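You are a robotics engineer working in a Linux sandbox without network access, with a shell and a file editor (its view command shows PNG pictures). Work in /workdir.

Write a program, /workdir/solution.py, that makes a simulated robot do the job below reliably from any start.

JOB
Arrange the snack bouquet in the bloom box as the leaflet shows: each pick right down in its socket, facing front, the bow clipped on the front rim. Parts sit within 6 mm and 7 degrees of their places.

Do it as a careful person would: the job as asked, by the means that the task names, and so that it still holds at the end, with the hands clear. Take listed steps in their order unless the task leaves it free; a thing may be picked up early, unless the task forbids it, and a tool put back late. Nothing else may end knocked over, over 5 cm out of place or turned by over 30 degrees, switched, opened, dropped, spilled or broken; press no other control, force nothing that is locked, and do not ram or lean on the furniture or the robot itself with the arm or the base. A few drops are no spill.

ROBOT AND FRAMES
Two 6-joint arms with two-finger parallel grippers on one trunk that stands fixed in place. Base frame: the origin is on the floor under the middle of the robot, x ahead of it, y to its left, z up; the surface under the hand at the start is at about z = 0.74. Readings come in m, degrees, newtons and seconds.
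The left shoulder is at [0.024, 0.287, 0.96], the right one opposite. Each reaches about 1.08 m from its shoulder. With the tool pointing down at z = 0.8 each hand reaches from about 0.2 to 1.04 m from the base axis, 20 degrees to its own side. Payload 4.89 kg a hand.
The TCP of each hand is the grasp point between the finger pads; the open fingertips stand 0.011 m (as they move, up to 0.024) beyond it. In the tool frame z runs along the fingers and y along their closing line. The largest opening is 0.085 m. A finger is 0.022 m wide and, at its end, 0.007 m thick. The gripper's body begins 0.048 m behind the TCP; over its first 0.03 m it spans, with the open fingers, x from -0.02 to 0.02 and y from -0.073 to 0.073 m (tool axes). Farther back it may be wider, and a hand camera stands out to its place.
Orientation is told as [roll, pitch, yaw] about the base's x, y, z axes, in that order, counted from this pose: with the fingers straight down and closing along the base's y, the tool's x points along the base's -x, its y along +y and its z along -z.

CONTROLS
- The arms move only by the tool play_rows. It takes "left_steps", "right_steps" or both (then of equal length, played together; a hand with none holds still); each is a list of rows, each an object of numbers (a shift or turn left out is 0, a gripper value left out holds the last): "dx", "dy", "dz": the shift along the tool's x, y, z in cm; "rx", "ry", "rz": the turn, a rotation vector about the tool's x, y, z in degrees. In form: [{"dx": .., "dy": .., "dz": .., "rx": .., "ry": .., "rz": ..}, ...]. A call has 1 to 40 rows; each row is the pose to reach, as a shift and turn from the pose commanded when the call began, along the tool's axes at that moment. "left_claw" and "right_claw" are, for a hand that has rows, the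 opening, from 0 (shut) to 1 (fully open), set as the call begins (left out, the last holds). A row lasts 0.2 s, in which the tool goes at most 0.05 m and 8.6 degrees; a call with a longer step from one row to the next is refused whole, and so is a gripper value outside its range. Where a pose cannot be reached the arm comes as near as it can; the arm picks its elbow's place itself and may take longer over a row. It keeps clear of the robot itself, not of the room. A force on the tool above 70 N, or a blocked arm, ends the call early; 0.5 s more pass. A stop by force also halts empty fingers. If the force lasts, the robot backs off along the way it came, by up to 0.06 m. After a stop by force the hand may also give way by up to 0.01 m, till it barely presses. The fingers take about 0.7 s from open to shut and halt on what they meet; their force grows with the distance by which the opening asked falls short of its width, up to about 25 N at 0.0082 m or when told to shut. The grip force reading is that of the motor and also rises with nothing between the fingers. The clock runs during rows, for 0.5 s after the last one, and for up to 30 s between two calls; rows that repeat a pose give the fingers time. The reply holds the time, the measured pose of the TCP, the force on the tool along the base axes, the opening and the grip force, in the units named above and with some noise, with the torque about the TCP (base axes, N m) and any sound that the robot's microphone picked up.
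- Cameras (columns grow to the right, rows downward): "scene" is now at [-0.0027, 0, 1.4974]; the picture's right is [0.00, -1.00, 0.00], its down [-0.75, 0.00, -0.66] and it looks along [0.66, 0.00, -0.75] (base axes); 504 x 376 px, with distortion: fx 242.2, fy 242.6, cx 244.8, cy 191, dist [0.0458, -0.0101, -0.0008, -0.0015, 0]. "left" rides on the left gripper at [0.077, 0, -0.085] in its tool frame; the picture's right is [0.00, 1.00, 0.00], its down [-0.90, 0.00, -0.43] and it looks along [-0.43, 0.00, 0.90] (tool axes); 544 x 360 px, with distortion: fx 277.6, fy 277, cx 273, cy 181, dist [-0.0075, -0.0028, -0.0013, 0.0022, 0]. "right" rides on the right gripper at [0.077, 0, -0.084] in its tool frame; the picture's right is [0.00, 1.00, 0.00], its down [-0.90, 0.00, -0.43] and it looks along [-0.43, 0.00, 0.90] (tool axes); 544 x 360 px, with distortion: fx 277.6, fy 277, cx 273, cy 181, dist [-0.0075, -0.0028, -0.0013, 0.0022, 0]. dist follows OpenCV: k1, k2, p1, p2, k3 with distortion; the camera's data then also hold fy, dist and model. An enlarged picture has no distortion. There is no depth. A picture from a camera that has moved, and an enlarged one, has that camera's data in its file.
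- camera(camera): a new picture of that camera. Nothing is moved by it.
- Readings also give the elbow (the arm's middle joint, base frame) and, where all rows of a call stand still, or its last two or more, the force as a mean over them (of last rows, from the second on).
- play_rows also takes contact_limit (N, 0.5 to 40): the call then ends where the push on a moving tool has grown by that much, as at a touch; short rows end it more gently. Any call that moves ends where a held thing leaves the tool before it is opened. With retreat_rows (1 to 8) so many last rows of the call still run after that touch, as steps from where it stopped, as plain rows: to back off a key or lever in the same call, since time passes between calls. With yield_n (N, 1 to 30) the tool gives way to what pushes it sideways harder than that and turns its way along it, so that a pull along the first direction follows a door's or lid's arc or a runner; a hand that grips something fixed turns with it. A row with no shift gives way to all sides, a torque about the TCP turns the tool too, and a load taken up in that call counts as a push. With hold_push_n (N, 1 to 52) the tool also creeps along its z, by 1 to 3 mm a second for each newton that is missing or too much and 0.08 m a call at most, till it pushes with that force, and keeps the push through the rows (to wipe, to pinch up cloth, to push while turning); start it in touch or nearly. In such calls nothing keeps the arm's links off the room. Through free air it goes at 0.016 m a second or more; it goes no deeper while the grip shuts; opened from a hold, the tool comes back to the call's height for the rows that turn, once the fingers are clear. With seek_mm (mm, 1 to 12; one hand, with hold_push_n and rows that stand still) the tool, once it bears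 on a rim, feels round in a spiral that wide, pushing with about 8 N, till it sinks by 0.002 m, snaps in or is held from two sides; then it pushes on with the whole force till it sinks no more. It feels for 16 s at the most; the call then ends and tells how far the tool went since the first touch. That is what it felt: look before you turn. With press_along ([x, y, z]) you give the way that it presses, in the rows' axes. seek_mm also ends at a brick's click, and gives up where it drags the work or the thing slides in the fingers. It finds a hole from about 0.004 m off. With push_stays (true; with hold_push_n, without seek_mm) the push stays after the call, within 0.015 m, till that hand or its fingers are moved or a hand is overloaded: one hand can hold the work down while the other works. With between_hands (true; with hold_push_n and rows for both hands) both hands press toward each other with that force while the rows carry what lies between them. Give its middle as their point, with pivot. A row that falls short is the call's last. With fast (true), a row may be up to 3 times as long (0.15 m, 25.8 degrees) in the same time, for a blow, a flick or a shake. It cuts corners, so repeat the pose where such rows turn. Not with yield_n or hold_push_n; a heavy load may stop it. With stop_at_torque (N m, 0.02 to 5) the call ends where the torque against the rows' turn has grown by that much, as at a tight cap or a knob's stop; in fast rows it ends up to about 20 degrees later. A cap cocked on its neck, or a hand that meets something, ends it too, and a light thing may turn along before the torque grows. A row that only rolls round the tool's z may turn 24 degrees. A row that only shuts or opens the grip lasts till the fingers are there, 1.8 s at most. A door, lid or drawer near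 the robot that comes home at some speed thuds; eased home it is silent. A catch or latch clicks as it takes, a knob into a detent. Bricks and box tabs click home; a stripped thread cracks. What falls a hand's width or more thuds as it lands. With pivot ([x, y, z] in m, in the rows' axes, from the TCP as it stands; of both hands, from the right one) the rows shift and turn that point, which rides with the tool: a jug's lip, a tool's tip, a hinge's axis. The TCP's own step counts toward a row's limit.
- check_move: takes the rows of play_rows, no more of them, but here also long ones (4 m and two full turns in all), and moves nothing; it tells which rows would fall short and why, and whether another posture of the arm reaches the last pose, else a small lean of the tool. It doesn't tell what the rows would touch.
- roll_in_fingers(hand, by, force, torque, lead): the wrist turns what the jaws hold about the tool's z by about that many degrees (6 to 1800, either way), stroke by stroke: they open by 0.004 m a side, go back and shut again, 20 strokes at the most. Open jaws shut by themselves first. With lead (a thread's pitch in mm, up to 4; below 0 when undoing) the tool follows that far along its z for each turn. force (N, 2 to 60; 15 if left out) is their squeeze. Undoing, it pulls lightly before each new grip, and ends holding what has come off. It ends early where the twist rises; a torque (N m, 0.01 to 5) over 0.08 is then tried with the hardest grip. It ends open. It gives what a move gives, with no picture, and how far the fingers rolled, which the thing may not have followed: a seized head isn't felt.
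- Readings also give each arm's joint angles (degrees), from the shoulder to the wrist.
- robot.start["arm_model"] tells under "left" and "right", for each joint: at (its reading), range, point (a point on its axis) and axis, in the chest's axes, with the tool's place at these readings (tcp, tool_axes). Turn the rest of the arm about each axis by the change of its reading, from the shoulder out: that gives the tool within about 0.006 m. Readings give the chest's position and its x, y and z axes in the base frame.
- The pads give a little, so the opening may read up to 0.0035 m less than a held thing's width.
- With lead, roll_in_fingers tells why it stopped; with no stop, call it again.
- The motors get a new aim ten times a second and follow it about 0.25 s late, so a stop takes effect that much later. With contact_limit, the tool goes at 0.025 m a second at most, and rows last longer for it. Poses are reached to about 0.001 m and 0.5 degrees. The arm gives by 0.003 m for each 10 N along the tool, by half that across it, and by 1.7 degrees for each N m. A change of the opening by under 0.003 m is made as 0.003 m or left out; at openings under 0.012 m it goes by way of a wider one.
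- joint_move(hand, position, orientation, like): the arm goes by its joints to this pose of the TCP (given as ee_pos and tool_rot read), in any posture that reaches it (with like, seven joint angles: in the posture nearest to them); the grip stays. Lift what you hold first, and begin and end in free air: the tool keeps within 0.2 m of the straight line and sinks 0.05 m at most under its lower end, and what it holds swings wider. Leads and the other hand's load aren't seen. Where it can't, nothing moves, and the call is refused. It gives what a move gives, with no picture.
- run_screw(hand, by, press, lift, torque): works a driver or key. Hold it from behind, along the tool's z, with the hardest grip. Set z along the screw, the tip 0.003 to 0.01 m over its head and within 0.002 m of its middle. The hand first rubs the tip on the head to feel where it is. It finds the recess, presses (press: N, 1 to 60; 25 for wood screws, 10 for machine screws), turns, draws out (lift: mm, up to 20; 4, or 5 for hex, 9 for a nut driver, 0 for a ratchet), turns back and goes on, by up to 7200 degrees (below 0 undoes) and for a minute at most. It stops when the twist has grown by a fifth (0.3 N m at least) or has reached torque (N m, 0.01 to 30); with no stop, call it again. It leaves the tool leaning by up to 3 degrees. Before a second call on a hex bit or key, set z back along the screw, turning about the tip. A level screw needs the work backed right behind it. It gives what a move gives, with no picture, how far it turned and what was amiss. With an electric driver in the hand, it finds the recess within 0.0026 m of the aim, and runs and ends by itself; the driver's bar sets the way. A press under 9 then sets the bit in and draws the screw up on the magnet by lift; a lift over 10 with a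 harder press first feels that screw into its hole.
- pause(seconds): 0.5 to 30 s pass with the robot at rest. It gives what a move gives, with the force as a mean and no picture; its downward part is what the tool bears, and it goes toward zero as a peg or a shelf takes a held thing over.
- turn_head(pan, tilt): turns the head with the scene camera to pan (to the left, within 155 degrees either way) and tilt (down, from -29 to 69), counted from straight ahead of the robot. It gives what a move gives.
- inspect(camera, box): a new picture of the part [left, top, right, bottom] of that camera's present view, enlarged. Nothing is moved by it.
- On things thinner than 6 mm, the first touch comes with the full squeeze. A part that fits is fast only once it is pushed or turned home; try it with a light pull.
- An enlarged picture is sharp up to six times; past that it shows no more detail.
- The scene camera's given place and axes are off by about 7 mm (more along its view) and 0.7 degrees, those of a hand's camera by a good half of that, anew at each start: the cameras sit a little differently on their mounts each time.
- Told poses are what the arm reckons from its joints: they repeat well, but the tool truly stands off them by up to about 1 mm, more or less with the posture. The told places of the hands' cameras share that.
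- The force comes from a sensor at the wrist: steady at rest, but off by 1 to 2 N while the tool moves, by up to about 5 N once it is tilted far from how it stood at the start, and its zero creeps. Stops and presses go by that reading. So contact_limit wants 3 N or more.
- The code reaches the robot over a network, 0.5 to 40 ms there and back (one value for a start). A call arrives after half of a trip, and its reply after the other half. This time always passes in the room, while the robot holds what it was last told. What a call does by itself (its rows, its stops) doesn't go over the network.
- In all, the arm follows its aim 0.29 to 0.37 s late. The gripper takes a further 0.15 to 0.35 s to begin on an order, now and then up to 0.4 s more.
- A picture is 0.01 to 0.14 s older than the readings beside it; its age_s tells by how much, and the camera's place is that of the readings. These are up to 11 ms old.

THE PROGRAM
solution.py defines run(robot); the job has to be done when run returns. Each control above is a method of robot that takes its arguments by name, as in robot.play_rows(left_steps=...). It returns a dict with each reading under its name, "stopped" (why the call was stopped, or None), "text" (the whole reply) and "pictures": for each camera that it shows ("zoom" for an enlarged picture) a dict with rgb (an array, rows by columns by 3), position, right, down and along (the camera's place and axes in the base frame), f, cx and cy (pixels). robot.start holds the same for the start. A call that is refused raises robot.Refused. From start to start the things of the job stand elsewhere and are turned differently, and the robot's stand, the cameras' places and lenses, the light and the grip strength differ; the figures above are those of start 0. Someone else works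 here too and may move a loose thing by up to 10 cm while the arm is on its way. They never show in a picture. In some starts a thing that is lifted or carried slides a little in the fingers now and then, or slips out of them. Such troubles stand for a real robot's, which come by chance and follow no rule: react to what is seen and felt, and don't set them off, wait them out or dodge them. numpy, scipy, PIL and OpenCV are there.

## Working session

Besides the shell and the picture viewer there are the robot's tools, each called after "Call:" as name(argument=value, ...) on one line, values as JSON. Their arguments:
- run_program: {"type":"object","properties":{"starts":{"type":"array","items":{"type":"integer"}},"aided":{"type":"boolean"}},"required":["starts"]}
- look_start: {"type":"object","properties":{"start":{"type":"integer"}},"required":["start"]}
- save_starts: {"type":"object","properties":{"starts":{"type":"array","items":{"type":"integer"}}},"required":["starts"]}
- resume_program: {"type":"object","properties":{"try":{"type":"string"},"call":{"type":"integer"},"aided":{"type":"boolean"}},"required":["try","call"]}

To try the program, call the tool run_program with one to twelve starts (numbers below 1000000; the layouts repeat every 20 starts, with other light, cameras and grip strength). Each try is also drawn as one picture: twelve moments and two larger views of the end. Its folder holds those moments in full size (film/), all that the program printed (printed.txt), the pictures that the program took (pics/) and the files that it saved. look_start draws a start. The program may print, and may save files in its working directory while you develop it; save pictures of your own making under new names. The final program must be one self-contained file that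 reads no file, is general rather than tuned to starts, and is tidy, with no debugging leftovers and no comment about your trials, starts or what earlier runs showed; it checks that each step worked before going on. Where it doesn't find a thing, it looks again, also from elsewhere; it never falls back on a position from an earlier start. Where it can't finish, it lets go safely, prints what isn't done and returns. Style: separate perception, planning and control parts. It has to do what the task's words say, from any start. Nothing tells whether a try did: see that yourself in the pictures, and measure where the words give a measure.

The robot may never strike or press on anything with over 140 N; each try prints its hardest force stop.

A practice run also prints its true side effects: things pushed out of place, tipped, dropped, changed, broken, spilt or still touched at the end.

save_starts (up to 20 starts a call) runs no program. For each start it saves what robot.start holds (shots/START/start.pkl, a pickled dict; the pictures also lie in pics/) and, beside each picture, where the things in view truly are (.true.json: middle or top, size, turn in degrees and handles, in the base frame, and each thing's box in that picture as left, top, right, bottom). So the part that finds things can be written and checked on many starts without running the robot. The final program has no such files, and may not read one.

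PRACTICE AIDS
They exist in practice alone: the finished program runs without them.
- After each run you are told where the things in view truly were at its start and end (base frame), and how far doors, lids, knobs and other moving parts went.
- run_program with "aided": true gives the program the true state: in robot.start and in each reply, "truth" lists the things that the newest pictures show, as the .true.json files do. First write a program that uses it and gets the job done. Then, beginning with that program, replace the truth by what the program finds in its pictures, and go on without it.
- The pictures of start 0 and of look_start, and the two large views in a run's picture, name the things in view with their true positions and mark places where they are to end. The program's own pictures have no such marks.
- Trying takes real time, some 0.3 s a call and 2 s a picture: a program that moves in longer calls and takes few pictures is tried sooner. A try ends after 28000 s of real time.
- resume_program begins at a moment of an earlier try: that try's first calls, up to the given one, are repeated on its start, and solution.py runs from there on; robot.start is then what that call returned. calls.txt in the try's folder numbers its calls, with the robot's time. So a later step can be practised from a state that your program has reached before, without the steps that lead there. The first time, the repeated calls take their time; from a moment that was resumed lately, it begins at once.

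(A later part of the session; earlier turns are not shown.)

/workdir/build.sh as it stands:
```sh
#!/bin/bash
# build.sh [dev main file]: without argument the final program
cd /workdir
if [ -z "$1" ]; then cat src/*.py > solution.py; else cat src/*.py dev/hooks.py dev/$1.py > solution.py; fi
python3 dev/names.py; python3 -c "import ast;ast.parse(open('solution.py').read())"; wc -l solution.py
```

Call:
run_program(starts=[120,121,122,123,124,125,126,127,128,129,130,131], aided=false)

```text
start 120: the program ran to its end; ended at 1769 s after 725 calls; force stops 0; side effects: none; picture: runs/036_start120/film.png
truly, at the start (base frame, m): bloom box middle [0.691, -0.006, 0.774], turned 39.0 degrees; pink daisy pick middle [0.834, -0.244, 0.801], turned -31.0 degrees; white daisy pick middle [0.783, -0.143, 0.801], turned -31.0 degrees; white daisy pick middle [0.865, -0.192, 0.801], turned -31.0 degrees; pink daisy pick middle [0.814, -0.092, 0.801], turned -31.0 degrees; owl pick middle [0.848, -0.035, 0.828], turned -31.0 degrees; greeting pick middle [0.899, -0.136, 0.823], turned -31.0 degrees; owl pick middle [0.93, -0.085, 0.828], turned -31.0 degrees; coconut pick middle [0.422, 0.168, 0.837], turned -73.0 degrees; wafer pick middle [0.479, 0.186, 0.848], turned -73.0 degrees; wafer pick middle [0.507, 0.094, 0.848], turned -73.0 degrees; coconut pick middle [0.437, 0.039, 0.763], turned 55.0 degrees; money pick middle [0.54, 0.205, 0.874], turned -73.0 degrees; money pick middle [0.569, 0.113, 0.874], turned -73.0 degrees; money pick middle [0.597, 0.223, 0.874], turned -73.0 degrees; clip-on bow middle [0.752, -0.193, 0.786], turned -31.0 degrees
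truly, at the end (base frame, m): bloom box middle [0.687, -0.007, 0.774], turned 38.0 degrees; pink daisy pick middle [0.657, -0.088, 0.821], turned 40.0 degrees; white daisy pick middle [0.695, -0.058, 0.823], turned 38.0 degrees; white daisy pick middle [0.735, -0.027, 0.823], turned 40.0 degrees; pink daisy pick middle [0.773, 0.003, 0.821], turned 34.0 degrees; owl pick middle [0.644, -0.057, 0.847], turned 39.0 degrees; greeting pick middle [0.695, -0.017, 0.845], turned 39.0 degrees; owl pick middle [0.746, 0.023, 0.847], turned 38.0 degrees; coconut pick middle [0.605, -0.062, 0.852], turned 38.0 degrees; wafer pick middle [0.652, -0.024, 0.869], turned 39.0 degrees; wafer pick middle [0.713, 0.023, 0.869], turned 39.0 degrees; coconut pick middle [0.76, 0.061, 0.852], turned 37.0 degrees; money pick middle [0.598, -0.026, 0.891], turned 38.0 degrees; money pick middle [0.729, 0.076, 0.89], turned 38.0 degrees; money pick middle [0.664, 0.024, 0.896], turned 38.0 degrees; clip-on bow middle [0.725, -0.054, 0.795], turned 38.0 degrees
Trouble: the fingers did not close on the coconut.

start 121: the program ran to its end; ended at 1661 s after 685 calls; force stops 0; side effects: none; picture: runs/036_start121/film.png
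truly, at the start (base frame, m): bloom box middle [0.611, 0.036, 0.774], turned -59.0 degrees; pink daisy pick middle [0.463, -0.254, 0.801], turned -122.0 degrees; white daisy pick middle [0.565, -0.205, 0.801], turned -122.0 degrees; white daisy pick middle [0.537, -0.293, 0.762], turned 19.0 degrees; pink daisy pick middle [0.615, -0.237, 0.801], turned -122.0 degrees; owl pick middle [0.671, -0.272, 0.828], turned -122.0 degrees; greeting pick middle [0.569, -0.321, 0.823], turned -122.0 degrees; owl pick middle [0.619, -0.353, 0.828], turned -122.0 degrees; coconut pick middle [0.566, 0.335, 0.837], turned -91.0 degrees; wafer pick middle [0.626, 0.335, 0.848], turned -91.0 degrees; wafer pick middle [0.625, 0.239, 0.848], turned -91.0 degrees; coconut pick middle [0.565, 0.239, 0.837], turned -91.0 degrees; money pick middle [0.69, 0.334, 0.874], turned -91.0 degrees; money pick middle [0.689, 0.238, 0.874], turned -91.0 degrees; money pick middle [0.75, 0.334, 0.874], turned -91.0 degrees; clip-on bow middle [0.515, -0.173, 0.786], turned -122.0 degrees
truly, at the end (base frame, m): bloom box middle [0.61, 0.037, 0.774], turned -59.0 degrees; pink daisy pick middle [0.534, 0.077, 0.821], turned -57.0 degrees; white daisy pick middle [0.559, 0.035, 0.823], turned -56.0 degrees; white daisy pick middle [0.584, -0.008, 0.823], turned -59.0 degrees; pink daisy pick middle [0.609, -0.049, 0.821], turned -62.0 degrees; owl pick middle [0.632, -0.026, 0.847], turned -59.0 degrees; greeting pick middle [0.599, 0.03, 0.845], turned -58.0 degrees; owl pick middle [0.566, 0.086, 0.847], turned -59.0 degrees; coconut pick middle [0.566, 0.127, 0.852], turned -62.0 degrees; wafer pick middle [0.597, 0.074, 0.87], turned -59.0 degrees; wafer pick middle [0.637, 0.008,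 0.869], turned -59.0 degrees; coconut pick middle [0.668, -0.045, 0.852], turned -59.0 degrees; money pick middle [0.602, 0.128, 0.89], turned -60.0 degrees; money pick middle [0.645, 0.057, 0.896], turned -59.0 degrees; money pick middle [0.687, -0.014, 0.89], turned -60.0 degrees; clip-on bow middle [0.558, 0.005, 0.794], turned -60.0 degrees
Trouble: the fingers did not close on the white daisy.

start 122: the program ran to its end; ended at 1890 s after 757 calls; force stops 0; side effects: none; picture: runs/036_start122/film.png
truly, at the start (base frame, m): bloom box middle [0.561, -0.045, 0.774], turned -62.0 degrees; pink daisy pick middle [0.545, -0.305, 0.801], turned -104.0 degrees; white daisy pick middle [0.627, -0.227, 0.801], turned -104.0 degrees; white daisy pick middle [0.629, -0.319, 0.762], turned 17.0 degrees; pink daisy pick middle [0.677, -0.231, 0.762], turned 158.0 degrees; owl pick middle [0.749, -0.259, 0.828], turned -104.0 degrees; greeting pick middle [0.667, -0.337, 0.823], turned -104.0 degrees; owl pick middle [0.725, -0.352, 0.828], turned -104.0 degrees; coconut pick middle [0.43, 0.214, 0.837], turned -86.0 degrees; wafer pick middle [0.489, 0.218, 0.848], turned -86.0 degrees; wafer pick middle [0.495, 0.122, 0.848], turned -86.0 degrees; coconut pick middle [0.435, 0.119, 0.837], turned -86.0 degrees; money pick middle [0.553, 0.222, 0.874], turned -86.0 degrees; money pick middle [0.559, 0.126, 0.874], turned -86.0 degrees; money pick middle [0.613, 0.226, 0.874], turned -86.0 degrees; clip-on bow middle [0.571, -0.212, 0.786], turned -104.0 degrees
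truly, at the end (base frame, m): bloom box middle [0.562, -0.042, 0.774], turned -62.0 degrees; pink daisy pick middle [0.488, 0.002, 0.821], turned -65.0 degrees; white daisy pick middle [0.511, -0.042, 0.823], turned -58.0 degrees; white daisy pick middle [0.533, -0.085, 0.823], turned -61.0 degrees; pink daisy pick middle [0.556, -0.129, 0.821], turned -63.0 degrees; owl pick middle [0.58, -0.106, 0.848], turned -62.0 degrees; greeting pick middle [0.55, -0.049, 0.845], turned -61.0 degrees; owl pick middle [0.52, 0.009, 0.847], turned -61.0 degrees; coconut pick middle [0.523, 0.049, 0.852], turned -63.0 degrees; wafer pick middle [0.55, -0.005, 0.869], turned -63.0 degrees; wafer pick middle [0.586, -0.073, 0.869], turned -63.0 degrees; coconut pick middle [0.615, -0.127, 0.852], turned -61.0 degrees; money pick middle [0.597, -0.025, 0.896], turned -63.0 degrees; money pick middle [0.558, 0.049, 0.89], turned -63.0 degrees; money pick middle [0.635, -0.098, 0.89], turned -63.0 degrees; clip-on bow middle [0.508, -0.071, 0.796], turned -64.0 degrees
Trouble: the fingers did not close on the white daisy.
Trouble: the fingers did not close on the pink daisy.

start 123: the program ran to its end; ended at 2356 s after 980 calls; force stops 0; side effects: none; picture: runs/036_start123/film.png
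truly, at the start (base frame, m): bloom box middle [0.668, -0.049, 0.774], turned -117.0 degrees; pink daisy pick middle [0.584, -0.402, 0.801], turned -98.0 degrees; white daisy pick middle [0.657, -0.316, 0.801], turned -98.0 degrees; white daisy pick middle [0.644, -0.411, 0.801], turned -98.0 degrees; pink daisy pick middle [0.71, -0.335, 0.762], turned -124.0 degrees; owl pick middle [0.782, -0.333, 0.828], turned -98.0 degrees; greeting pick middle [0.709, -0.42, 0.823], turned -98.0 degrees; owl pick middle [0.768, -0.428, 0.828], turned -98.0 degrees; coconut pick middle [0.538, 0.271, 0.757], turned 147.0 degrees; wafer pick middle [0.574, 0.226, 0.848], turned -86.0 degrees; wafer pick middle [0.58, 0.13, 0.848], turned -86.0 degrees; coconut pick middle [0.521, 0.126, 0.837], turned -86.0 degrees; money pick middle [0.638, 0.23, 0.874], turned -86.0 degrees; money pick middle [0.644, 0.134, 0.874], turned -86.0 degrees; money pick middle [0.698, 0.234, 0.874], turned -86.0 degrees; clip-on bow middle [0.599, -0.307, 0.786], turned -98.0 degrees
truly, at the end (base frame, m): bloom box middle [0.669, -0.05, 0.774], turned -116.0 degrees; pink daisy pick middle [0.66, 0.036, 0.821], turned -113.0 degrees; white daisy pick middle [0.639, -0.008, 0.824], turned -116.0 degrees; white daisy pick middle [0.617, -0.053, 0.823], turned -114.0 degrees; pink daisy pick middle [0.596, -0.096, 0.821], turned -117.0 degrees; owl pick middle [0.628, -0.103, 0.848], turned -116.0 degrees; greeting pick middle [0.657, -0.044, 0.845], turned -117.0 degrees; owl pick middle [0.685, 0.014, 0.848], turned -115.0 degrees; coconut pick middle [0.632, -0.143, 0.852], turned -116.0 degrees; wafer pick middle [0.693, -0.019, 0.87], turned -118.0 degrees; wafer pick middle [0.659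, -0.088, 0.87], turned -116.0 degrees; coconut pick middle [0.72, 0.036, 0.852], turned -118.0 degrees; money pick middle [0.74, 0.007, 0.89], turned -116.0 degrees; money pick middle [0.667, -0.142, 0.89], turned -117.0 degrees; money pick middle [0.703, -0.067, 0.896], turned -117.0 degrees; clip-on bow middle [0.614, -0.023, 0.794], turned -116.0 degrees
Trouble: the fingers did not close on the pink daisy.
Trouble: the wafer has slid in the fingers.
Trouble: the fingers did not close on the coconut.
Trouble: the coconut did not go into its seat.
Trouble: the coconut did not go into its seat.
Trouble: stopped in row 6 (left hand): the held thing left the tool; the commanded pose is now the measured one.
Trouble: stopped in row 28 (left hand): the held thing left the tool; the commanded pose is now the measured one.

start 124: the program ran to its end; ended at 1703 s after 715 calls; force stops 0; side effects: none; picture: runs/036_start124/film.png
truly, at the start (base frame, m): bloom box middle [0.746, 0.079, 0.774], turned -84.0 degrees; pink daisy pick middle [0.608, -0.233, 0.801], turned -90.0 degrees; white daisy pick middle [0.668, -0.137, 0.801], turned -90.0 degrees; white daisy pick middle [0.668, -0.233, 0.801], turned -90.0 degrees; pink daisy pick middle [0.717, -0.159, 0.762], turned -146.0 degrees; owl pick middle [0.794, -0.138, 0.828], turned -90.0 degrees; greeting pick middle [0.734, -0.234, 0.823], turned -90.0 degrees; owl pick middle [0.793, -0.234, 0.828], turned -90.0 degrees; coconut pick middle [0.546, 0.381, 0.837], turned -96.0 degrees; wafer pick middle [0.605, 0.375, 0.848], turned -96.0 degrees; wafer pick middle [0.596, 0.28, 0.848], turned -96.0 degrees; coconut pick middle [0.537, 0.286, 0.837], turned -96.0 degrees; money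 pick middle [0.669, 0.369, 0.874], turned -96.0 degrees; money pick middle [0.66, 0.273, 0.874], turned -96.0 degrees; money pick middle [0.729, 0.363, 0.874], turned -96.0 degrees; clip-on bow middle [0.609, -0.137, 0.786], turned -90.0 degrees
truly, at the end (base frame, m): bloom box middle [0.746, 0.079, 0.774], turned -84.0 degrees; pink daisy pick middle [0.694, 0.148, 0.821], turned -81.0 degrees; white daisy pick middle [0.699, 0.099, 0.823], turned -85.0 degrees; white daisy pick middle [0.704, 0.05, 0.823], turned -82.0 degrees; pink daisy pick middle [0.708, 0.001, 0.821], turned -82.0 degrees; owl pick middle [0.739, 0.013, 0.847], turned -83.0 degrees; greeting pick middle [0.733, 0.078, 0.845], turned -84.0 degrees; owl pick middle [0.727, 0.142, 0.847], turned -86.0 degrees; coconut pick middle [0.744, 0.178, 0.852], turned -83.0 degrees; wafer pick middle [0.75, 0.118, 0.869], turned -85.0 degrees; wafer pick middle [0.758, 0.041, 0.869], turned -84.0 degrees; coconut pick middle [0.764, -0.019, 0.852], turned -83.0 degrees; money pick middle [0.777, 0.164, 0.89], turned -85.0 degrees; money pick middle [0.785, 0.082, 0.896], turned -85.0 degrees; money pick middle [0.793, 0.0, 0.89], turned -86.0 degrees; clip-on bow middle [0.686, 0.073, 0.794], turned -84.0 degrees
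Trouble: the fingers did not close on the pink daisy.

start 125: the program ran to its end; ended at 1852 s after 759 calls; force stops 0; side effects: none; picture: runs/036_start125/film.png
truly, at the start (base frame, m): bloom box middle [0.53, -0.046, 0.774], turned -155.0 degrees; pink daisy pick middle [0.516, -0.292, 0.801], turned -97.0 degrees; white daisy pick middle [0.587, -0.203, 0.801], turned -97.0 degrees; white daisy pick middle [0.576, -0.299, 0.801], turned -97.0 degrees; pink daisy pick middle [0.646, -0.21, 0.801], turned -97.0 degrees; owl pick middle [0.712, -0.218, 0.828], turned -97.0 degrees; greeting pick middle [0.641, -0.306, 0.823], turned -97.0 degrees; owl pick middle [0.701, -0.313, 0.828], turned -97.0 degrees; coconut pick middle [0.455, 0.25, 0.837], turned -95.0 degrees; wafer pick middle [0.514, 0.245, 0.848], turned -95.0 degrees; wafer pick middle [0.506, 0.149, 0.848], turned -95.0 degrees; coconut pick middle [0.447, 0.154, 0.837], turned -95.0 degrees; money pick middle [0.578, 0.24, 0.874], turned -95.0 degrees; money pick middle [0.57, 0.144, 0.874], turned -95.0 degrees; money pick middle [0.638, 0.235, 0.874], turned -95.0 degrees; clip-on bow middle [0.529, -0.196, 0.786], turned -97.0 degrees
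truly, at the end (base frame, m): bloom box middle [0.528, -0.046, 0.774], turned -155.0 degrees; pink daisy pick middle [0.576, 0.026, 0.821], turned -159.0 degrees; white daisy pick middle [0.531, 0.006, 0.823], turned -155.0 degrees; white daisy pick middle [0.486, -0.015, 0.823], turned -155.0 degrees; pink daisy pick middle [0.441, -0.036, 0.821], turned -153.0 degrees; owl pick middle [0.463, -0.061, 0.848], turned -154.0 degrees; greeting pick middle [0.522, -0.034, 0.845], turned -155.0 degrees; owl pick middle [0.581, -0.007, 0.847], turned -154.0 degrees; coconut pick middle [0.621, -0.011, 0.852], turned -158.0 degrees; wafer pick middle [0.566, -0.037, 0.869], turned -156.0 degrees; wafer pick middle [0.496, -0.069, 0.869], turned -156.0 degrees; coconut pick middle [0.44, -0.095, 0.852], turned -158.0 degrees; money pick middle [0.619, -0.046, 0.89], turned -157.0 degrees; money pick middle [0.544, -0.08, 0.896], turned -156.0 degrees; money pick middle [0.469, -0.115, 0.89], turned -156.0 degrees; clip-on bow middle [0.504, 0.01, 0.795], turned -155.0 degrees
Trouble: the greeting has slid in the fingers.
Trouble: the coconut has slid in the fingers.
Trouble: stopped in row 8 (right hand): the held thing left the tool; the commanded pose is now the measured one.

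start 126: the program ran to its end; ended at 1744 s after 713 calls; force stops 0; side effects: none; picture: runs/036_start126/film.png
truly, at the start (base frame, m): bloom box middle [0.655, -0.036, 0.774], turned -17.0 degrees; pink daisy pick middle [0.604, -0.315, 0.749], turned -144.0 degrees; white daisy pick middle [0.669, -0.199, 0.801], turned -78.0 degrees; white daisy pick middle [0.688, -0.293, 0.801], turned -78.0 degrees; pink daisy pick middle [0.727, -0.187, 0.801], turned -78.0 degrees; owl pick middle [0.792, -0.174, 0.828], turned -78.0 degrees; greeting pick middle [0.753, -0.28, 0.823], turned -78.0 degrees; owl pick middle [0.811, -0.268, 0.828], turned -78.0 degrees; coconut pick middle [0.461, 0.229, 0.837], turned -60.0 degrees; wafer pick middle [0.513, 0.259, 0.848], turned -60.0 degrees; wafer pick middle [0.561, 0.175, 0.848], turned -60.0 degrees; coconut pick middle [0.509, 0.146, 0.837], turned -60.0 degrees; money pick middle [0.568, 0.29, 0.874], turned -60.0 degrees; money pick middle [0.616, 0.207, 0.874], turned -60.0 degrees; money pick middle [0.621, 0.32, 0.874], turned -60.0 degrees; clip-on bow middle [0.611, -0.211, 0.786], turned -78.0 degrees
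truly, at the end (base frame, m): bloom box middle [0.652, -0.035, 0.774], turned -17.0 degrees; pink daisy pick middle [0.71, -0.1, 0.821], turned -13.0 degrees; white daisy pick middle [0.616, -0.072, 0.823], turned -13.0 degrees; white daisy pick middle [0.662, -0.086, 0.823], turned -20.0 degrees; pink daisy pick middle [0.568, -0.058, 0.821], turned -20.0 degrees; owl pick middle [0.71, -0.067, 0.847], turned -17.0 degrees; greeting pick middle [0.648, -0.048, 0.845], turned -16.0 degrees; owl pick middle [0.586, -0.03, 0.847], turned -17.0 degrees; coconut pick middle [0.559, 0.001, 0.852], turned -17.0 degrees; wafer pick middle [0.617, -0.017, 0.869], turned -18.0 degrees; wafer pick middle [0.691, -0.039, 0.869], turned -18.0 degrees; coconut pick middle [0.749, -0.056, 0.852], turned -18.0 degrees; money pick middle [0.584, 0.026, 0.89], turned -17.0 degrees; money pick middle [0.743, -0.022, 0.89], turned -18.0 degrees; money pick middle [0.663, 0.002, 0.896], turned -17.0 degrees; clip-on bow middle [0.636, -0.094, 0.795], turned -18.0 degrees
Trouble: the fingers did not close on the pink daisy.

start 127: the program ran to its end; ended at 1819 s after 749 calls; force stops 0; side effects: none; picture: runs/036_start127/film.png
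truly, at the start (base frame, m): bloom box middle [0.625, 0.085, 0.774], turned -76.0 degrees; pink daisy pick middle [0.458, -0.212, 0.801], turned -104.0 degrees; white daisy pick middle [0.531, -0.135, 0.762], turned 0.0 degrees; white daisy pick middle [0.517, -0.227, 0.801], turned -104.0 degrees; pink daisy pick middle [0.596, -0.138, 0.762], turned 122.0 degrees; owl pick middle [0.662, -0.165, 0.828], turned -104.0 degrees; greeting pick middle [0.58, -0.243, 0.823], turned -104.0 degrees; owl pick middle [0.638, -0.258, 0.828], turned -104.0 degrees; coconut pick middle [0.538, 0.357, 0.837], turned -94.0 degrees; wafer pick middle [0.597, 0.352, 0.848], turned -94.0 degrees; wafer pick middle [0.59, 0.257, 0.848], turned -94.0 degrees; coconut pick middle [0.53, 0.261, 0.837], turned -94.0 degrees; money pick middle [0.661, 0.347, 0.874], turned -94.0 degrees; money pick middle [0.654, 0.252, 0.874], turned -94.0 degrees; money pick middle [0.721, 0.343, 0.874], turned -94.0 degrees; clip-on bow middle [0.483, -0.12, 0.786], turned -104.0 degrees
truly, at the end (base frame, m): bloom box middle [0.625, 0.084, 0.774], turned -76.0 degrees; pink daisy pick middle [0.564, 0.145, 0.821], turned -72.0 degrees; white daisy pick middle [0.587, 0.049, 0.823], turned -76.0 degrees; white daisy pick middle [0.575, 0.098, 0.823], turned -81.0 degrees; pink daisy pick middle [0.598, 0.002, 0.821], turned -76.0 degrees; owl pick middle [0.627, 0.018, 0.847], turned -76.0 degrees; greeting pick middle [0.612, 0.081, 0.845], turned -76.0 degrees; owl pick middle [0.597, 0.144, 0.847], turned -77.0 degrees; coconut pick middle [0.609, 0.183, 0.852], turned -76.0 degrees; wafer pick middle [0.623, 0.124, 0.869], turned -77.0 degrees; wafer pick middle [0.642, 0.048, 0.869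], turned -79.0 degrees; coconut pick middle [0.656, -0.01, 0.852], turned -75.0 degrees; money pick middle [0.662, 0.093, 0.896], turned -76.0 degrees; money pick middle [0.643, 0.174, 0.89], turned -77.0 degrees; money pick middle [0.682, 0.013, 0.89], turned -76.0 degrees; clip-on bow middle [0.565, 0.073, 0.795], turned -77.0 degrees
Trouble: the fingers did not close on the white daisy.
Trouble: the fingers did not close on the pink daisy.

start 128: the program ran to its end; ended at 8965 s after 3525 calls; force stops 0; side effects: bq bar1 on the floor; picture: runs/036_start128/film.png
truly, at the start (base frame, m): bloom box middle [0.608, -0.002, 0.774], turned -122.0 degrees; pink daisy pick middle [0.559, -0.347, 0.801], turned -76.0 degrees; white daisy pick middle [0.594, -0.24, 0.801], turned -76.0 degrees; white daisy pick middle [0.618, -0.333, 0.801], turned -76.0 degrees; pink daisy pick middle [0.653, -0.225, 0.801], turned -76.0 degrees; owl pick middle [0.717, -0.21, 0.828], turned -76.0 degrees; greeting pick middle [0.681, -0.317, 0.823], turned -76.0 degrees; owl pick middle [0.74, -0.303, 0.828], turned -76.0 degrees; coconut pick middle [0.484, 0.298, 0.753], turned 58.0 degrees; wafer pick middle [0.61, 0.294, 0.848], turned -74.0 degrees; wafer pick middle [0.637, 0.201, 0.848], turned -74.0 degrees; coconut pick middle [0.58, 0.185, 0.837], turned -74.0 degrees; money pick middle [0.672, 0.311, 0.874], turned -74.0 degrees; money pick middle [0.699, 0.219, 0.874], turned -74.0 degrees; money pick middle [0.729, 0.328, 0.874], turned -74.0 degrees; clip-on bow middle [0.538, -0.254, 0.786], turned -76.0 degrees
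truly, at the end (base frame, m): bloom box middle [0.608, -0.005, 0.774], turned -122.0 degrees; pink daisy pick middle [0.609, 0.081, 0.821], turned -121.0 degrees; white daisy pick middle [0.582, 0.04, 0.823], turned -119.0 degrees; white daisy pick middle [0.556, -0.001, 0.824], turned -125.0 degrees; pink daisy pick middle [0.529, -0.043, 0.821], turned -119.0 degrees; owl pick middle [0.631, 0.057, 0.847], turned -121.0 degrees; greeting pick middle [0.596, 0.002, 0.845], turned -122.0 degrees; owl pick middle [0.561, -0.053, 0.848], turned -122.0 degrees; coconut pick middle [0.035, -1.06, 0.007], turned 47.0 degrees; wafer pick middle [0.635, 0.024, 0.869], turned -123.0 degrees; wafer pick middle [0.593, -0.042, 0.87], turned -123.0 degrees; coconut pick middle [0.56, -0.093, 0.852], turned -122.0 degrees; money pick middle [0.684, 0.044, 0.89], turned -125.0 degrees; money pick middle [0.639, -0.025, 0.896], turned -123.0 degrees; money pick middle [0.595, -0.096, 0.89], turned -122.0 degrees; clip-on bow middle [0.556, 0.028, 0.795], turned -123.0 degrees
Trouble: stopped in row 6 (right hand): the held thing left the tool; the commanded pose is now the measured one.
Trouble: the fingers did not close on the coconut.
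Trouble: the coconut did not go into its seat.
Trouble: stopped in row 24 (right hand): the held thing left the tool; the commanded pose is now the measured one.
Trouble: the fingers did not close on the coconut.
Trouble: the fingers did not close on the coconut.
Trouble: the fingers did not close on the coconut.
Trouble: the fingers met something on their way to the coconut.
Trouble: the fingers met something on their way to the coconut.
Trouble: the right hand did not get where it was sent.
Trouble: the left hand did not get where it was sent.
Trouble: the right hand did not get where it was sent.
Trouble: the right hand did not get where it was sent.
Trouble: stopped in row 7 (left hand): the held thing left the tool; the commanded pose is now the measured one.
Trouble: the left hand did not get where it was sent.
Trouble: the left hand did not get where it was sent.
The coconut is nowhere to be seen.
The coconut is nowhere to be seen.
Not done: in step 3, one coconut is not in its place.

start 129: the program ran to its end; ended at 2039 s after 828 calls; force stops 0; side effects: none; picture: runs/036_start129/film.png
truly, at the start (base frame, m): bloom box middle [0.692, -0.078, 0.774], turned -137.0 degrees; pink daisy pick middle [0.529, -0.372, 0.762], turned 102.0 degrees; white daisy pick middle [0.593, -0.303, 0.801], turned -100.0 degrees; white daisy pick middle [0.577, -0.397, 0.801], turned -100.0 degrees; pink daisy pick middle [0.631, -0.316, 0.762], turned 167.0 degrees; owl pick middle [0.717, -0.324, 0.828], turned -100.0 degrees; greeting pick middle [0.641, -0.409, 0.823], turned -100.0 degrees; owl pick middle [0.7, -0.419, 0.828], turned -100.0 degrees; coconut pick middle [0.587, 0.211, 0.754], turned 42.0 degrees; wafer pick middle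 [0.703, 0.202, 0.848], turned -97.0 degrees; wafer pick middle [0.691, 0.106, 0.848], turned -97.0 degrees; coconut pick middle [0.632, 0.114, 0.837], turned -97.0 degrees; money pick middle [0.766, 0.194, 0.874], turned -97.0 degrees; money pick middle [0.755, 0.099, 0.874], turned -97.0 degrees; money pick middle [0.826, 0.187, 0.874], turned -97.0 degrees; clip-on bow middle [0.536, -0.292, 0.786], turned -100.0 degrees
truly, at the end (base frame, m): bloom box middle [0.692, -0.08, 0.774], turned -136.0 degrees; pink daisy pick middle [0.607, -0.097, 0.821], turned -136.0 degrees; white daisy pick middle [0.678, -0.029, 0.823], turned -137.0 degrees; white daisy pick middle [0.643, -0.064, 0.823], turned -138.0 degrees; pink daisy pick middle [0.714, 0.004, 0.821], turned -135.0 degrees; owl pick middle [0.635, -0.114, 0.847], turned -136.0 degrees; greeting pick middle [0.683, -0.07, 0.845], turned -136.0 degrees; owl pick middle [0.729, -0.025, 0.847], turned -136.0 degrees; coconut pick middle [0.625, -0.153, 0.852], turned -137.0 degrees; wafer pick middle [0.725, -0.058, 0.869], turned -137.0 degrees; wafer pick middle [0.669, -0.112, 0.869], turned -137.0 degrees; coconut pick middle [0.769, -0.017, 0.852], turned -137.0 degrees; money pick middle [0.718, -0.107, 0.896], turned -136.0 degrees; money pick middle [0.779, -0.051, 0.89], turned -136.0 degrees; money pick middle [0.658, -0.164, 0.89], turned -137.0 degrees; clip-on bow middle [0.651, -0.034, 0.794], turned -137.0 degrees
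Trouble: the fingers did not close on the pink daisy.
Trouble: the fingers did not close on the pink daisy.
Trouble: the fingers did not close on the coconut.

start 130: the program ran to its end; ended at 2092 s after 838 calls; force stops 0; side effects: none; picture: runs/036_start130/film.png
truly, at the start (base frame, m): bloom box middle [0.542, 0.105, 0.774], turned 43.0 degrees; pink daisy pick middle [0.48, -0.282, 0.762], turned 2.0 degrees; white daisy pick middle [0.516, -0.181, 0.801], turned -88.0 degrees; white daisy pick middle [0.52, -0.277, 0.801], turned -88.0 degrees; pink daisy pick middle [0.576, -0.178, 0.801], turned -88.0 degrees; owl pick middle [0.642, -0.176, 0.828], turned -88.0 degrees; greeting pick middle [0.586, -0.274, 0.823], turned -88.0 degrees; owl pick middle [0.646, -0.272, 0.828], turned -88.0 degrees; coconut pick middle [0.521, 0.383, 0.837], turned -93.0 degrees; wafer pick middle [0.581, 0.38, 0.848], turned -93.0 degrees; wafer pick middle [0.576, 0.285, 0.848], turned -93.0 degrees; coconut pick middle [0.517, 0.287, 0.837], turned -93.0 degrees; money pick middle [0.645, 0.377, 0.874], turned -93.0 degrees; money pick middle [0.64, 0.282, 0.874], turned -93.0 degrees; money pick middle [0.705, 0.375, 0.874], turned -93.0 degrees; clip-on bow middle [0.458, -0.183, 0.786], turned -88.0 degrees
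truly, at the end (base frame, m): bloom box middle [0.541, 0.104, 0.774], turned 42.0 degrees; pink daisy pick middle [0.626, 0.12, 0.821], turned 42.0 degrees; white daisy pick middle [0.553, 0.054, 0.824], turned 42.0 degrees; white daisy pick middle [0.59, 0.087, 0.823], turned 44.0 degrees; pink daisy pick middle [0.517, 0.021, 0.821], turned 41.0 degrees; owl pick middle [0.598, 0.137, 0.847], turned 42.0 degrees; greeting pick middle [0.55, 0.094, 0.845], turned 42.0 degrees; owl pick middle [0.502, 0.05, 0.847], turned 42.0 degrees; coconut pick middle [0.463, 0.042, 0.852], turned 42.0 degrees; wafer pick middle [0.507, 0.083, 0.869], turned 41.0 degrees; wafer pick middle [0.564, 0.135, 0.87], turned 40.0 degrees; coconut pick middle [0.609, 0.176, 0.852], turned 43.0 degrees; money pick middle [0.454, 0.077, 0.89], turned 42.0 degrees; money pick middle [0.516, 0.132, 0.896], turned 42.0 degrees; money pick middle [0.577, 0.187, 0.89], turned 42.0 degrees; clip-on bow middle [0.582, 0.059, 0.795], turned 43.0 degrees
Trouble: the fingers did not close on the pink daisy.
Trouble: stopped in row 8 (left hand): the held thing left the tool; the commanded pose is now the measured one.
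Trouble: the coconut has slid in the fingers.
Trouble: stopped in row 11 (left hand): the held thing left the tool; the commanded pose is now the measured one.

start 131: the program ran to its end; ended at 1825 s after 746 calls; force stops 0; side effects: none; picture: runs/036_start131/film.png
truly, at the start (base frame, m): bloom box middle [0.604, -0.064, 0.774], turned -38.0 degrees; pink daisy pick middle [0.568, -0.462, 0.801], turned -64.0 degrees; white daisy pick middle [0.575, -0.351, 0.771], turned -46.0 degrees; white daisy pick middle [0.622, -0.436, 0.801], turned -64.0 degrees; pink daisy pick middle [0.633, -0.323, 0.801], turned -64.0 degrees; owl pick middle [0.692, -0.294, 0.828], turned -64.0 degrees; greeting pick middle [0.681, -0.406, 0.823], turned -64.0 degrees; owl pick middle [0.734, -0.38, 0.828], turned -64.0 degrees; coconut pick middle [0.573, 0.222, 0.837], turned -99.0 degrees; wafer pick middle [0.632, 0.213, 0.848], turned -99.0 degrees; wafer pick middle [0.617, 0.118, 0.848], turned -99.0 degrees; coconut pick middle [0.558, 0.127, 0.837], turned -99.0 degrees; money pick middle [0.695, 0.203, 0.874], turned -99.0 degrees; money pick middle [0.68, 0.108, 0.874], turned -99.0 degrees; money pick middle [0.754, 0.193, 0.874], turned -99.0 degrees; clip-on bow middle [0.526, -0.376, 0.786], turned -64.0 degrees
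truly, at the end (base frame, m): bloom box middle [0.603, -0.062, 0.774], turned -37.0 degrees; pink daisy pick middle [0.517, -0.053, 0.821], turned -40.0 degrees; white daisy pick middle [0.596, -0.113, 0.823], turned -38.0 degrees; white daisy pick middle [0.556, -0.083, 0.823], turned -41.0 degrees; pink daisy pick middle [0.635, -0.143, 0.821], turned -35.0 degrees; owl pick middle [0.544, -0.034, 0.847], turned -37.0 degrees; greeting pick middle [0.595, -0.073, 0.845], turned -37.0 degrees; owl pick middle [0.647, -0.112, 0.847], turned -37.0 degrees; coconut pick middle [0.529, 0.004, 0.852], turned -35.0 degrees; wafer pick middle [0.577, -0.033, 0.869], turned -38.0 degrees; wafer pick middle [0.638, -0.08, 0.869], turned -38.0 degrees; coconut pick middle [0.687, -0.116, 0.852], turned -36.0 degrees; money pick middle [0.561, 0.018, 0.89], turned -38.0 degrees; money pick middle [0.628, -0.03, 0.896], turned -37.0 degrees; money pick middle [0.693, -0.082, 0.89], turned -39.0 degrees; clip-on bow middle [0.566, -0.111, 0.795], turned -39.0 degrees
Trouble: the fingers did not close on the white daisy.
Trouble: the coconut has slid in the fingers.
Trouble: the money did not go into its seat.
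```

View /workdir/runs/036_start128/film.png

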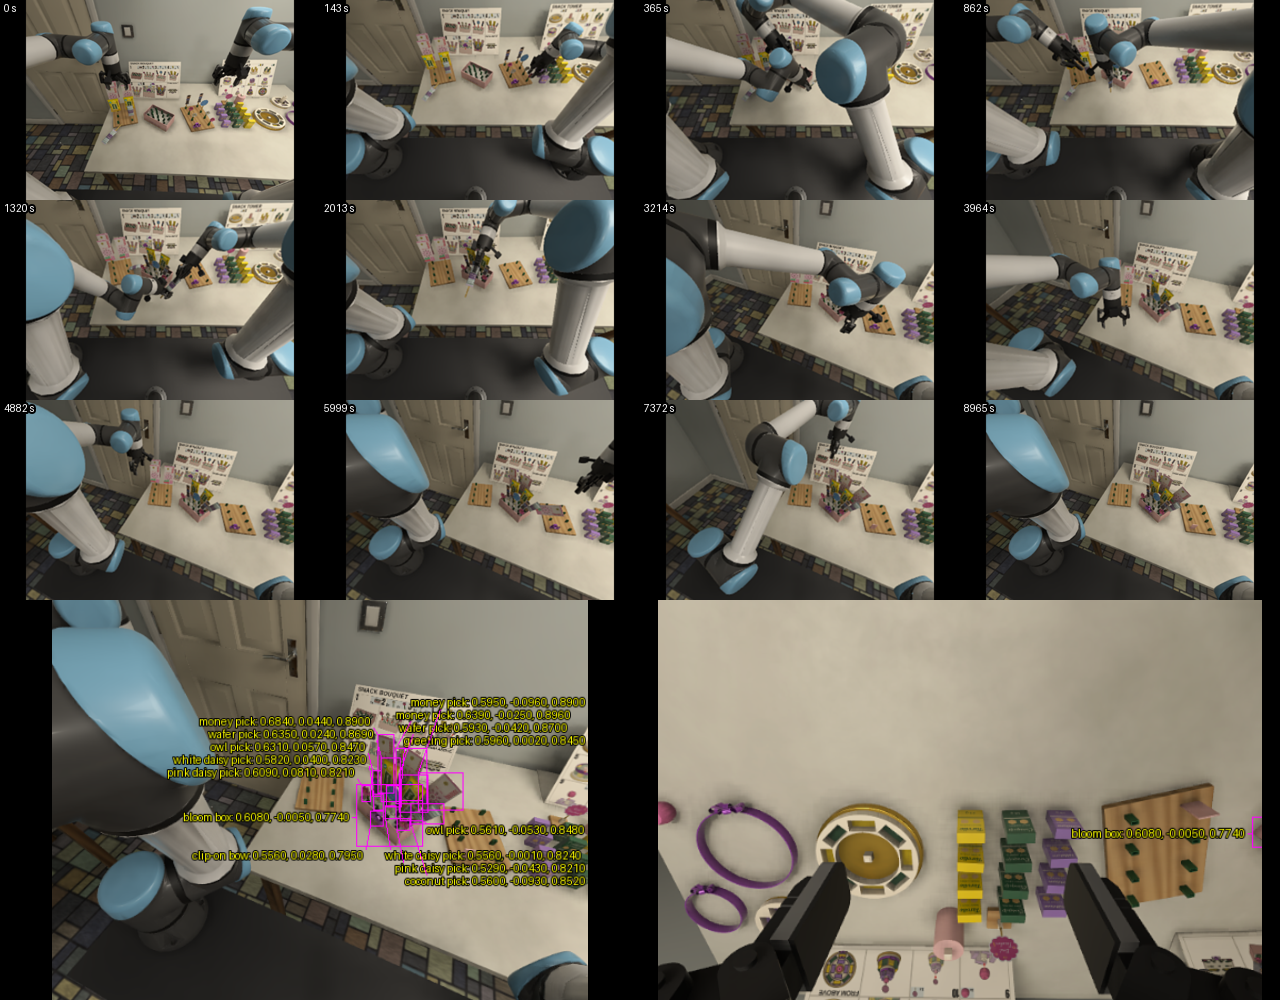

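```bash
cd /workdir; cp -r src dev/src_run036; cp solution.py dev/solution_run036.py; ls runs/036_start128 runs/036_start128/film; ls runs/036_start128/pics | wc -l; ls runs/036_start128/pics | tail -5; head -c 1500 runs/036_start128/calls.txt; echo; wc runs/036_start128/calls.txt; cat dev/hooks.py dev/main_try.py; cat dev/mkres.py; df -h /workdir | tail -1
```

```text
runs/036_start128:
calls.txt
film
film.png
pics
printed.txt
solution.py

runs/036_start128/film:
00_0s.png
01_143s.png
02_365s.png
03_862s.png
04_1320s.png
05_2013s.png
06_3214s.png
07_3964s.png
08_4882s.png
09_5999s.png
10_7372s.png
11_8965s.png
2680
993_zoom.png
995_zoom.json
995_zoom.png
998_zoom.json
998_zoom.png
1 3.9 s play_rows
2 7.1 s play_rows
3 8.2 s turn_head
4 8.2 s inspect
5 11.0 s turn_head
6 11.1 s inspect
7 15.0 s play_rows
8 15.0 s inspect
9 16.4 s play_rows
10 16.5 s inspect
11 18.1 s play_rows
12 18.1 s inspect
13 22.6 s play_rows
14 27.2 s play_rows
15 27.2 s inspect
16 28.7 s play_rows
17 28.7 s inspect
18 30.4 s play_rows
19 30.4 s inspect
20 35.6 s play_rows
21 40.1 s play_rows
22 43.2 s play_rows
23 43.2 s inspect
24 46.0 s play_rows
25 46.1 s inspect
26 48.1 s play_rows
27 48.1 s inspect
28 51.8 s play_rows
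29 51.8 s inspect
30 54.7 s play_rows
31 54.7 s inspect
32 56.8 s play_rows
33 56.8 s inspect
34 63.9 s play_rows
35 67.3 s play_rows
36 73.3 s play_rows
37 73.3 s inspect
38 75.8 s play_rows
39 75.8 s inspect
40 77.9 s play_rows
41 77.9 s inspect
42 82.0 s play_rows
43 82.0 s inspect
44 84.4 s play_rows
45 84.5 s inspect
46 86.5 s play_rows
47 86.5 s inspect
48 96.7 s play_rows
49 96.8 s inspect
50 100.4 s play_rows
51 100.4 s inspect
52 104.1 s play_rows
53 104.1 s inspect
54 108.9 s play_rows
55 114.2 s play_rows
56 114.2 s inspect
57 119.5 s play_rows
58 119.5 s inspect
59 123.5 s play_rows
60 123.5 s inspect
61 129.1 s play_rows
62 133.3 s play_rows
63 133.4 s inspect
64 135.9 s play_rows
65 137.7 s play_rows
66 143.3 s play_rows
67 145.2 s play_rows
68 148.6 s play_rows
69 151.4 s play_rows
70 154.2 s play_rows
71 156.5 s play_rows
72 158.6 s play_rows
73 162.2 s play_rows
74 165.9 s play_rows
75 167.9 s play_rows
76 167.9 s inspect
77 169.8 s play_rows
7
 3525 14100 80079 runs/036_start128/calls.txt


# ---------------- development hooks (not part of the final program) ----------------
import pickle, time, traceback, zlib
np.set_printoptions(precision=2, suppress=True, linewidth=170)
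LOG = {'n': 0, 'truth': None, 'depth': 0, 't': 0, 'views': [], 'moves': []}
def _yaw(T): return np.degrees(np.arctan2(T[1, 0], T[0, 0]))
_logf = open('log.txt', 'w'); _print = print
def print(*a):
    _print(*a, file=_logf, flush=True)
    if a and str(a[0]).startswith('END'): _print(*a)
def _p(*a): print('%5.0f c%d' % (LOG['t'], LOG.get('calls', 0)), ' ' * LOG['depth'], *a)
class Spy:
    def __init__(s, r): s.r = r; s.start = r.start; LOG['truth'] = r.start.get('truth'); s.calls = 0
    def __getattr__(s, name):
        f = getattr(s.r, name)
        if name == 'Refused': return f
        def g(**k):
            o = f(**k); s.calls += 1; LOG['calls'] = s.calls; LOG['t'] = o.get('time', LOG['t']); LOG['last'] = o
            if o.get('truth'): LOG['truth'] = o['truth']
            if o.get('stopped') and 'as much as was' not in o['stopped']: _p('STOP', o['stopped'][:250])
            for key in o:
                if 'sound' in key or 'heard' in key: _p('SOUND', o[key])
            return o
        return g
_view_init = View.__init__
def _vi(s, picture, camera, known, slack=0.4 * MM):
    _view_init(s, picture, camera, known, slack); LOG['n'] += 1; s.id = LOG['n']
    d = {k: v for k, v in picture.items() if k != 'rgb'}; d['png'] = cv2.imencode('.png', picture['rgb'])[1].tobytes()
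    pickle.dump(dict(pic=d, cam=camera.name, mount=camera.mount, casts=list(camera.casts), known=(known.poses.astype('f4'), known.halves.astype('f4'), known.colours), slack=slack, truth=LOG['truth'], t=LOG['t'],
                     hands={h.side: (h.pose, h.gap) for h in JOB.hands}, world=_world()), open('v%03d.pk' % s.id, 'wb'))
View.__init__ = _vi
def _name(c): return None if c is None else c.side if isinstance(c, Hand) else c.model.name
def _world():
    W = JOB.world
    return dict(things=[(t.model.name, t.local, _name(t.carrier), t.home, t.pinched) for t in [W.box] + W.racks + W.parts if t], bare=W.bare, missing=[(p.model.name, p.pose[:3, 3]) for p in W.missing])
def _short(x):
    if isinstance(x, (Thing,)): return x.model.name
    if isinstance(x, Model): return x.name
    if isinstance(x, Hand): return x.side
    if isinstance(x, list) and x and isinstance(x[0], View): return 'v%d-%d' % (x[0].id, x[-1].id)
    if isinstance(x, Fit): return 'Fit(%s %.1f sh %.2f n %d%s)' % (x.pose[:3, 3] * 1000, _yaw(x.pose), x.share, x.visible, ' mount %s' % (untwist(x.mount) * 1000) if abs(untwist(x.mount)).max() > 0 else '')
    if isinstance(x, np.ndarray) and x.shape == (4, 4): return '<%s %.0f>' % ((x[:3, 3] * 1000).round(0), _yaw(x))
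    if isinstance(x, (float, np.floating)): return '%.3f' % x
    if isinstance(x, bool): return str(x)
    if isinstance(x, tuple): return '(' + ' '.join(filter(None, map(_short, x))) + ')'
    return ''
def _wrap(f, nest):
    def g(*a, **k):
        head = f.__name__ + ' ' + ' '.join(filter(None, (_short(x) for x in a if not isinstance(x, (np.ndarray, float, tuple)))))
        if nest: _p(head); LOG['depth'] += 1
        t = time.process_time()
        try: r = f(*a, **k)
        except Exception as e:
            _p('EXC in', f.__name__, type(e).__name__, str(e)[:150])
            if not isinstance(e, Trouble) and not hasattr(e, 'seen'): e.seen = 1; traceback.print_exc(file=_logf)
            raise
        finally: LOG['depth'] -= nest
        if not nest: _p(head, '->', _short(r), '[%.0fs]' % (time.process_time() - t) if time.process_time() - t > 3 else '')
        return r
    g.__name__ = f.__name__
    return g
for _n in 'fit find_stand find_on_post find_on_rim find_bow find_loose find_standing find_held plan_rescue plan_drag plan_press presence'.split(): globals()[_n] = _wrap(globals()[_n], 0)
for _n in [n for n, f in vars(Job).items() if callable(f) and n not in ('__init__', 'move', 'rest', 'open_to', 'arms', 'nearest_hand', 'look_round', 'overview', 'locate', 'map_clutter', 'watch', 'grasp', 'search_for', 'spot', 'count', 'held', 'empty_seats', 'fetch', 'arrange', 'survey', 'attempt', 'hover', 'let_go', 'work_on', 'withdraw', 'push_in', 'clip_on', 'persist', 'complete', 'go_after', 'regain', 'make_way_for', 'find_way', 'take_stock', 'lift')]: setattr(Job, _n, _wrap(getattr(Job, _n), 1))
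_job_init = Job.__init__
def _ji(s, robot):
    global JOB
    JOB = s; _job_init(s, robot)
Job.__init__ = _ji
_route = Mover.route
def _r(s, a, b, slope, *more):
    t = time.process_time(); r = _route(s, a, b, slope, *more); t = time.process_time() - t
    if r is None or t > 2 or len(r) > 4: _p('route', None if r is None else len(r), slope, '%.1fs' % t, s.room(np.nan_to_num(s.arm.joints(np.array([a, b]))), .03) * 1000)
    return r
Mover.route = _r
def _dump():
    c = JOB.world.clutter; pickle.dump(dict(world=_world(), clutter=(c.poses, c.halves), mounts={h.side: h.eye.mount for h in JOB.hands}), open('end.pk', 'wb'))
_feel = Hand.feel
def _f(s, tool, step, force=TOUCH):
    r = _feel(s, tool, step, force)
    if r: _p('touch, left', untwist(inv(s.pose) @ tool)[:3] * 1000, 'F', LOG['last'][s.side + '_contact_force'], 'gap', s.gap)
    return r
Hand.feel = _f
_fingers = Hand.fingers
def _fi(s, gap):
    _fingers(s, gap)
    if gap == 0: _p('closed', s.side, s.gap * 1000, LOG['last'][s.side + '_finger_force'], LOG['last'][s.side + '_contact_force'])
Hand.fingers = _fi
_gauge = Job.gauge
def _g(s, hand, part):
    before = part.local; _gauge(s, hand, part); d = untwist(inv(before) @ part.local)
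    _p('gauge moved', d[:3] * 1000, np.degrees(d[3:]), 'gap', hand.gap * 1000)
Job.gauge = _g
_force = Hand.force
def _fo(s):
    r = _force(s); _p('force', r); return r
Hand.force = _fo
_survey = Job.survey
def _s(s): _survey(s); _dump()
Job.survey = _s
_run = run
def run(robot):
    t0 = time.process_time()
    try: _run(Spy(robot))
    except Exception: traceback.print_exc(file=_logf); _print('CRASH')
    _dump()
    print('END', [k.name for st in LEAFLET for k, _ in JOB.empty_seats(st)], 'cpu %.0f' % (time.process_time() - t0))
"""mkres.py RUN VIEW main : builds solution.py with the world of that view embedded; main has go(job)"""
import sys,pickle,base64,glob,subprocess
run,view,main=sys.argv[1:4]
d=sorted(glob.glob(f'/workdir/runs/{run}*'))[0]
v=pickle.load(open(f'{d}/v{int(view):03d}.pk','rb'));e=pickle.load(open(d+'/end.pk','rb'))
blob=base64.b64encode(pickle.dumps(dict(world=v['world'],clutter=e['clutter'],mounts=e['mounts']))).decode()
open('/workdir/dev/_res.py','w').write(f'''
import base64
_S = pickle.loads(base64.b64decode("{blob}"))
KINDS = {{k.name: k for k in (PINK_DAISY, WHITE_DAISY, OWL, GREETING, COCONUT, WAFER, MONEY, BOW, BOX, RACKS[0][0], RACKS[1][0])}}
def run(robot):
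    spy = Spy(robot); spy.start = dict(robot.pause(seconds=0.5)); spy.start['pictures'] = {{}}
    for n in ('scene', 'left', 'right'): spy.start['pictures'][n] = list(robot.camera(camera=n)['pictures'].values())[0]
    job = Job(spy); W = job.world; by = {{h.side: h for h in W.hands}}; by[None] = None
    for n, T, c, *fl in _S['world']['things']:
        fl = fl or (c == 'bloom box', False)
        if fl[0]: T = min((s for st in LEAFLET for k, s in st), key=lambda s: apart(s, T)[0])
        t = Thing(KINDS[n], T, by[c]); t.home, t.pinched = fl
        if n == 'bloom box': W.box = by[n] = t
        elif 'rack' in n: W.racks.append(t); by[n] = t
        else: W.parts.append(t)
    W.bare = _S['world']['bare']; W.missing = [Thing(KINDS[n], pose(p)) for n, p in _S['world']['missing']]
    W.clutter = Solids(*_S['clutter'], [''] * len(_S['clutter'][1]))
    for h in W.hands: h.eye.mount = _S['mounts'][h.side]; h.held_gap = h.gap
    try: go(job)
    except Exception: traceback.print_exc(file=_logf)
    _dump(); print('END')
'''+open(f'/workdir/dev/{main}.py').read())
subprocess.run(['/workdir/build.sh','_res'])
/dev/vda        252G   13G   69G  16% /
```

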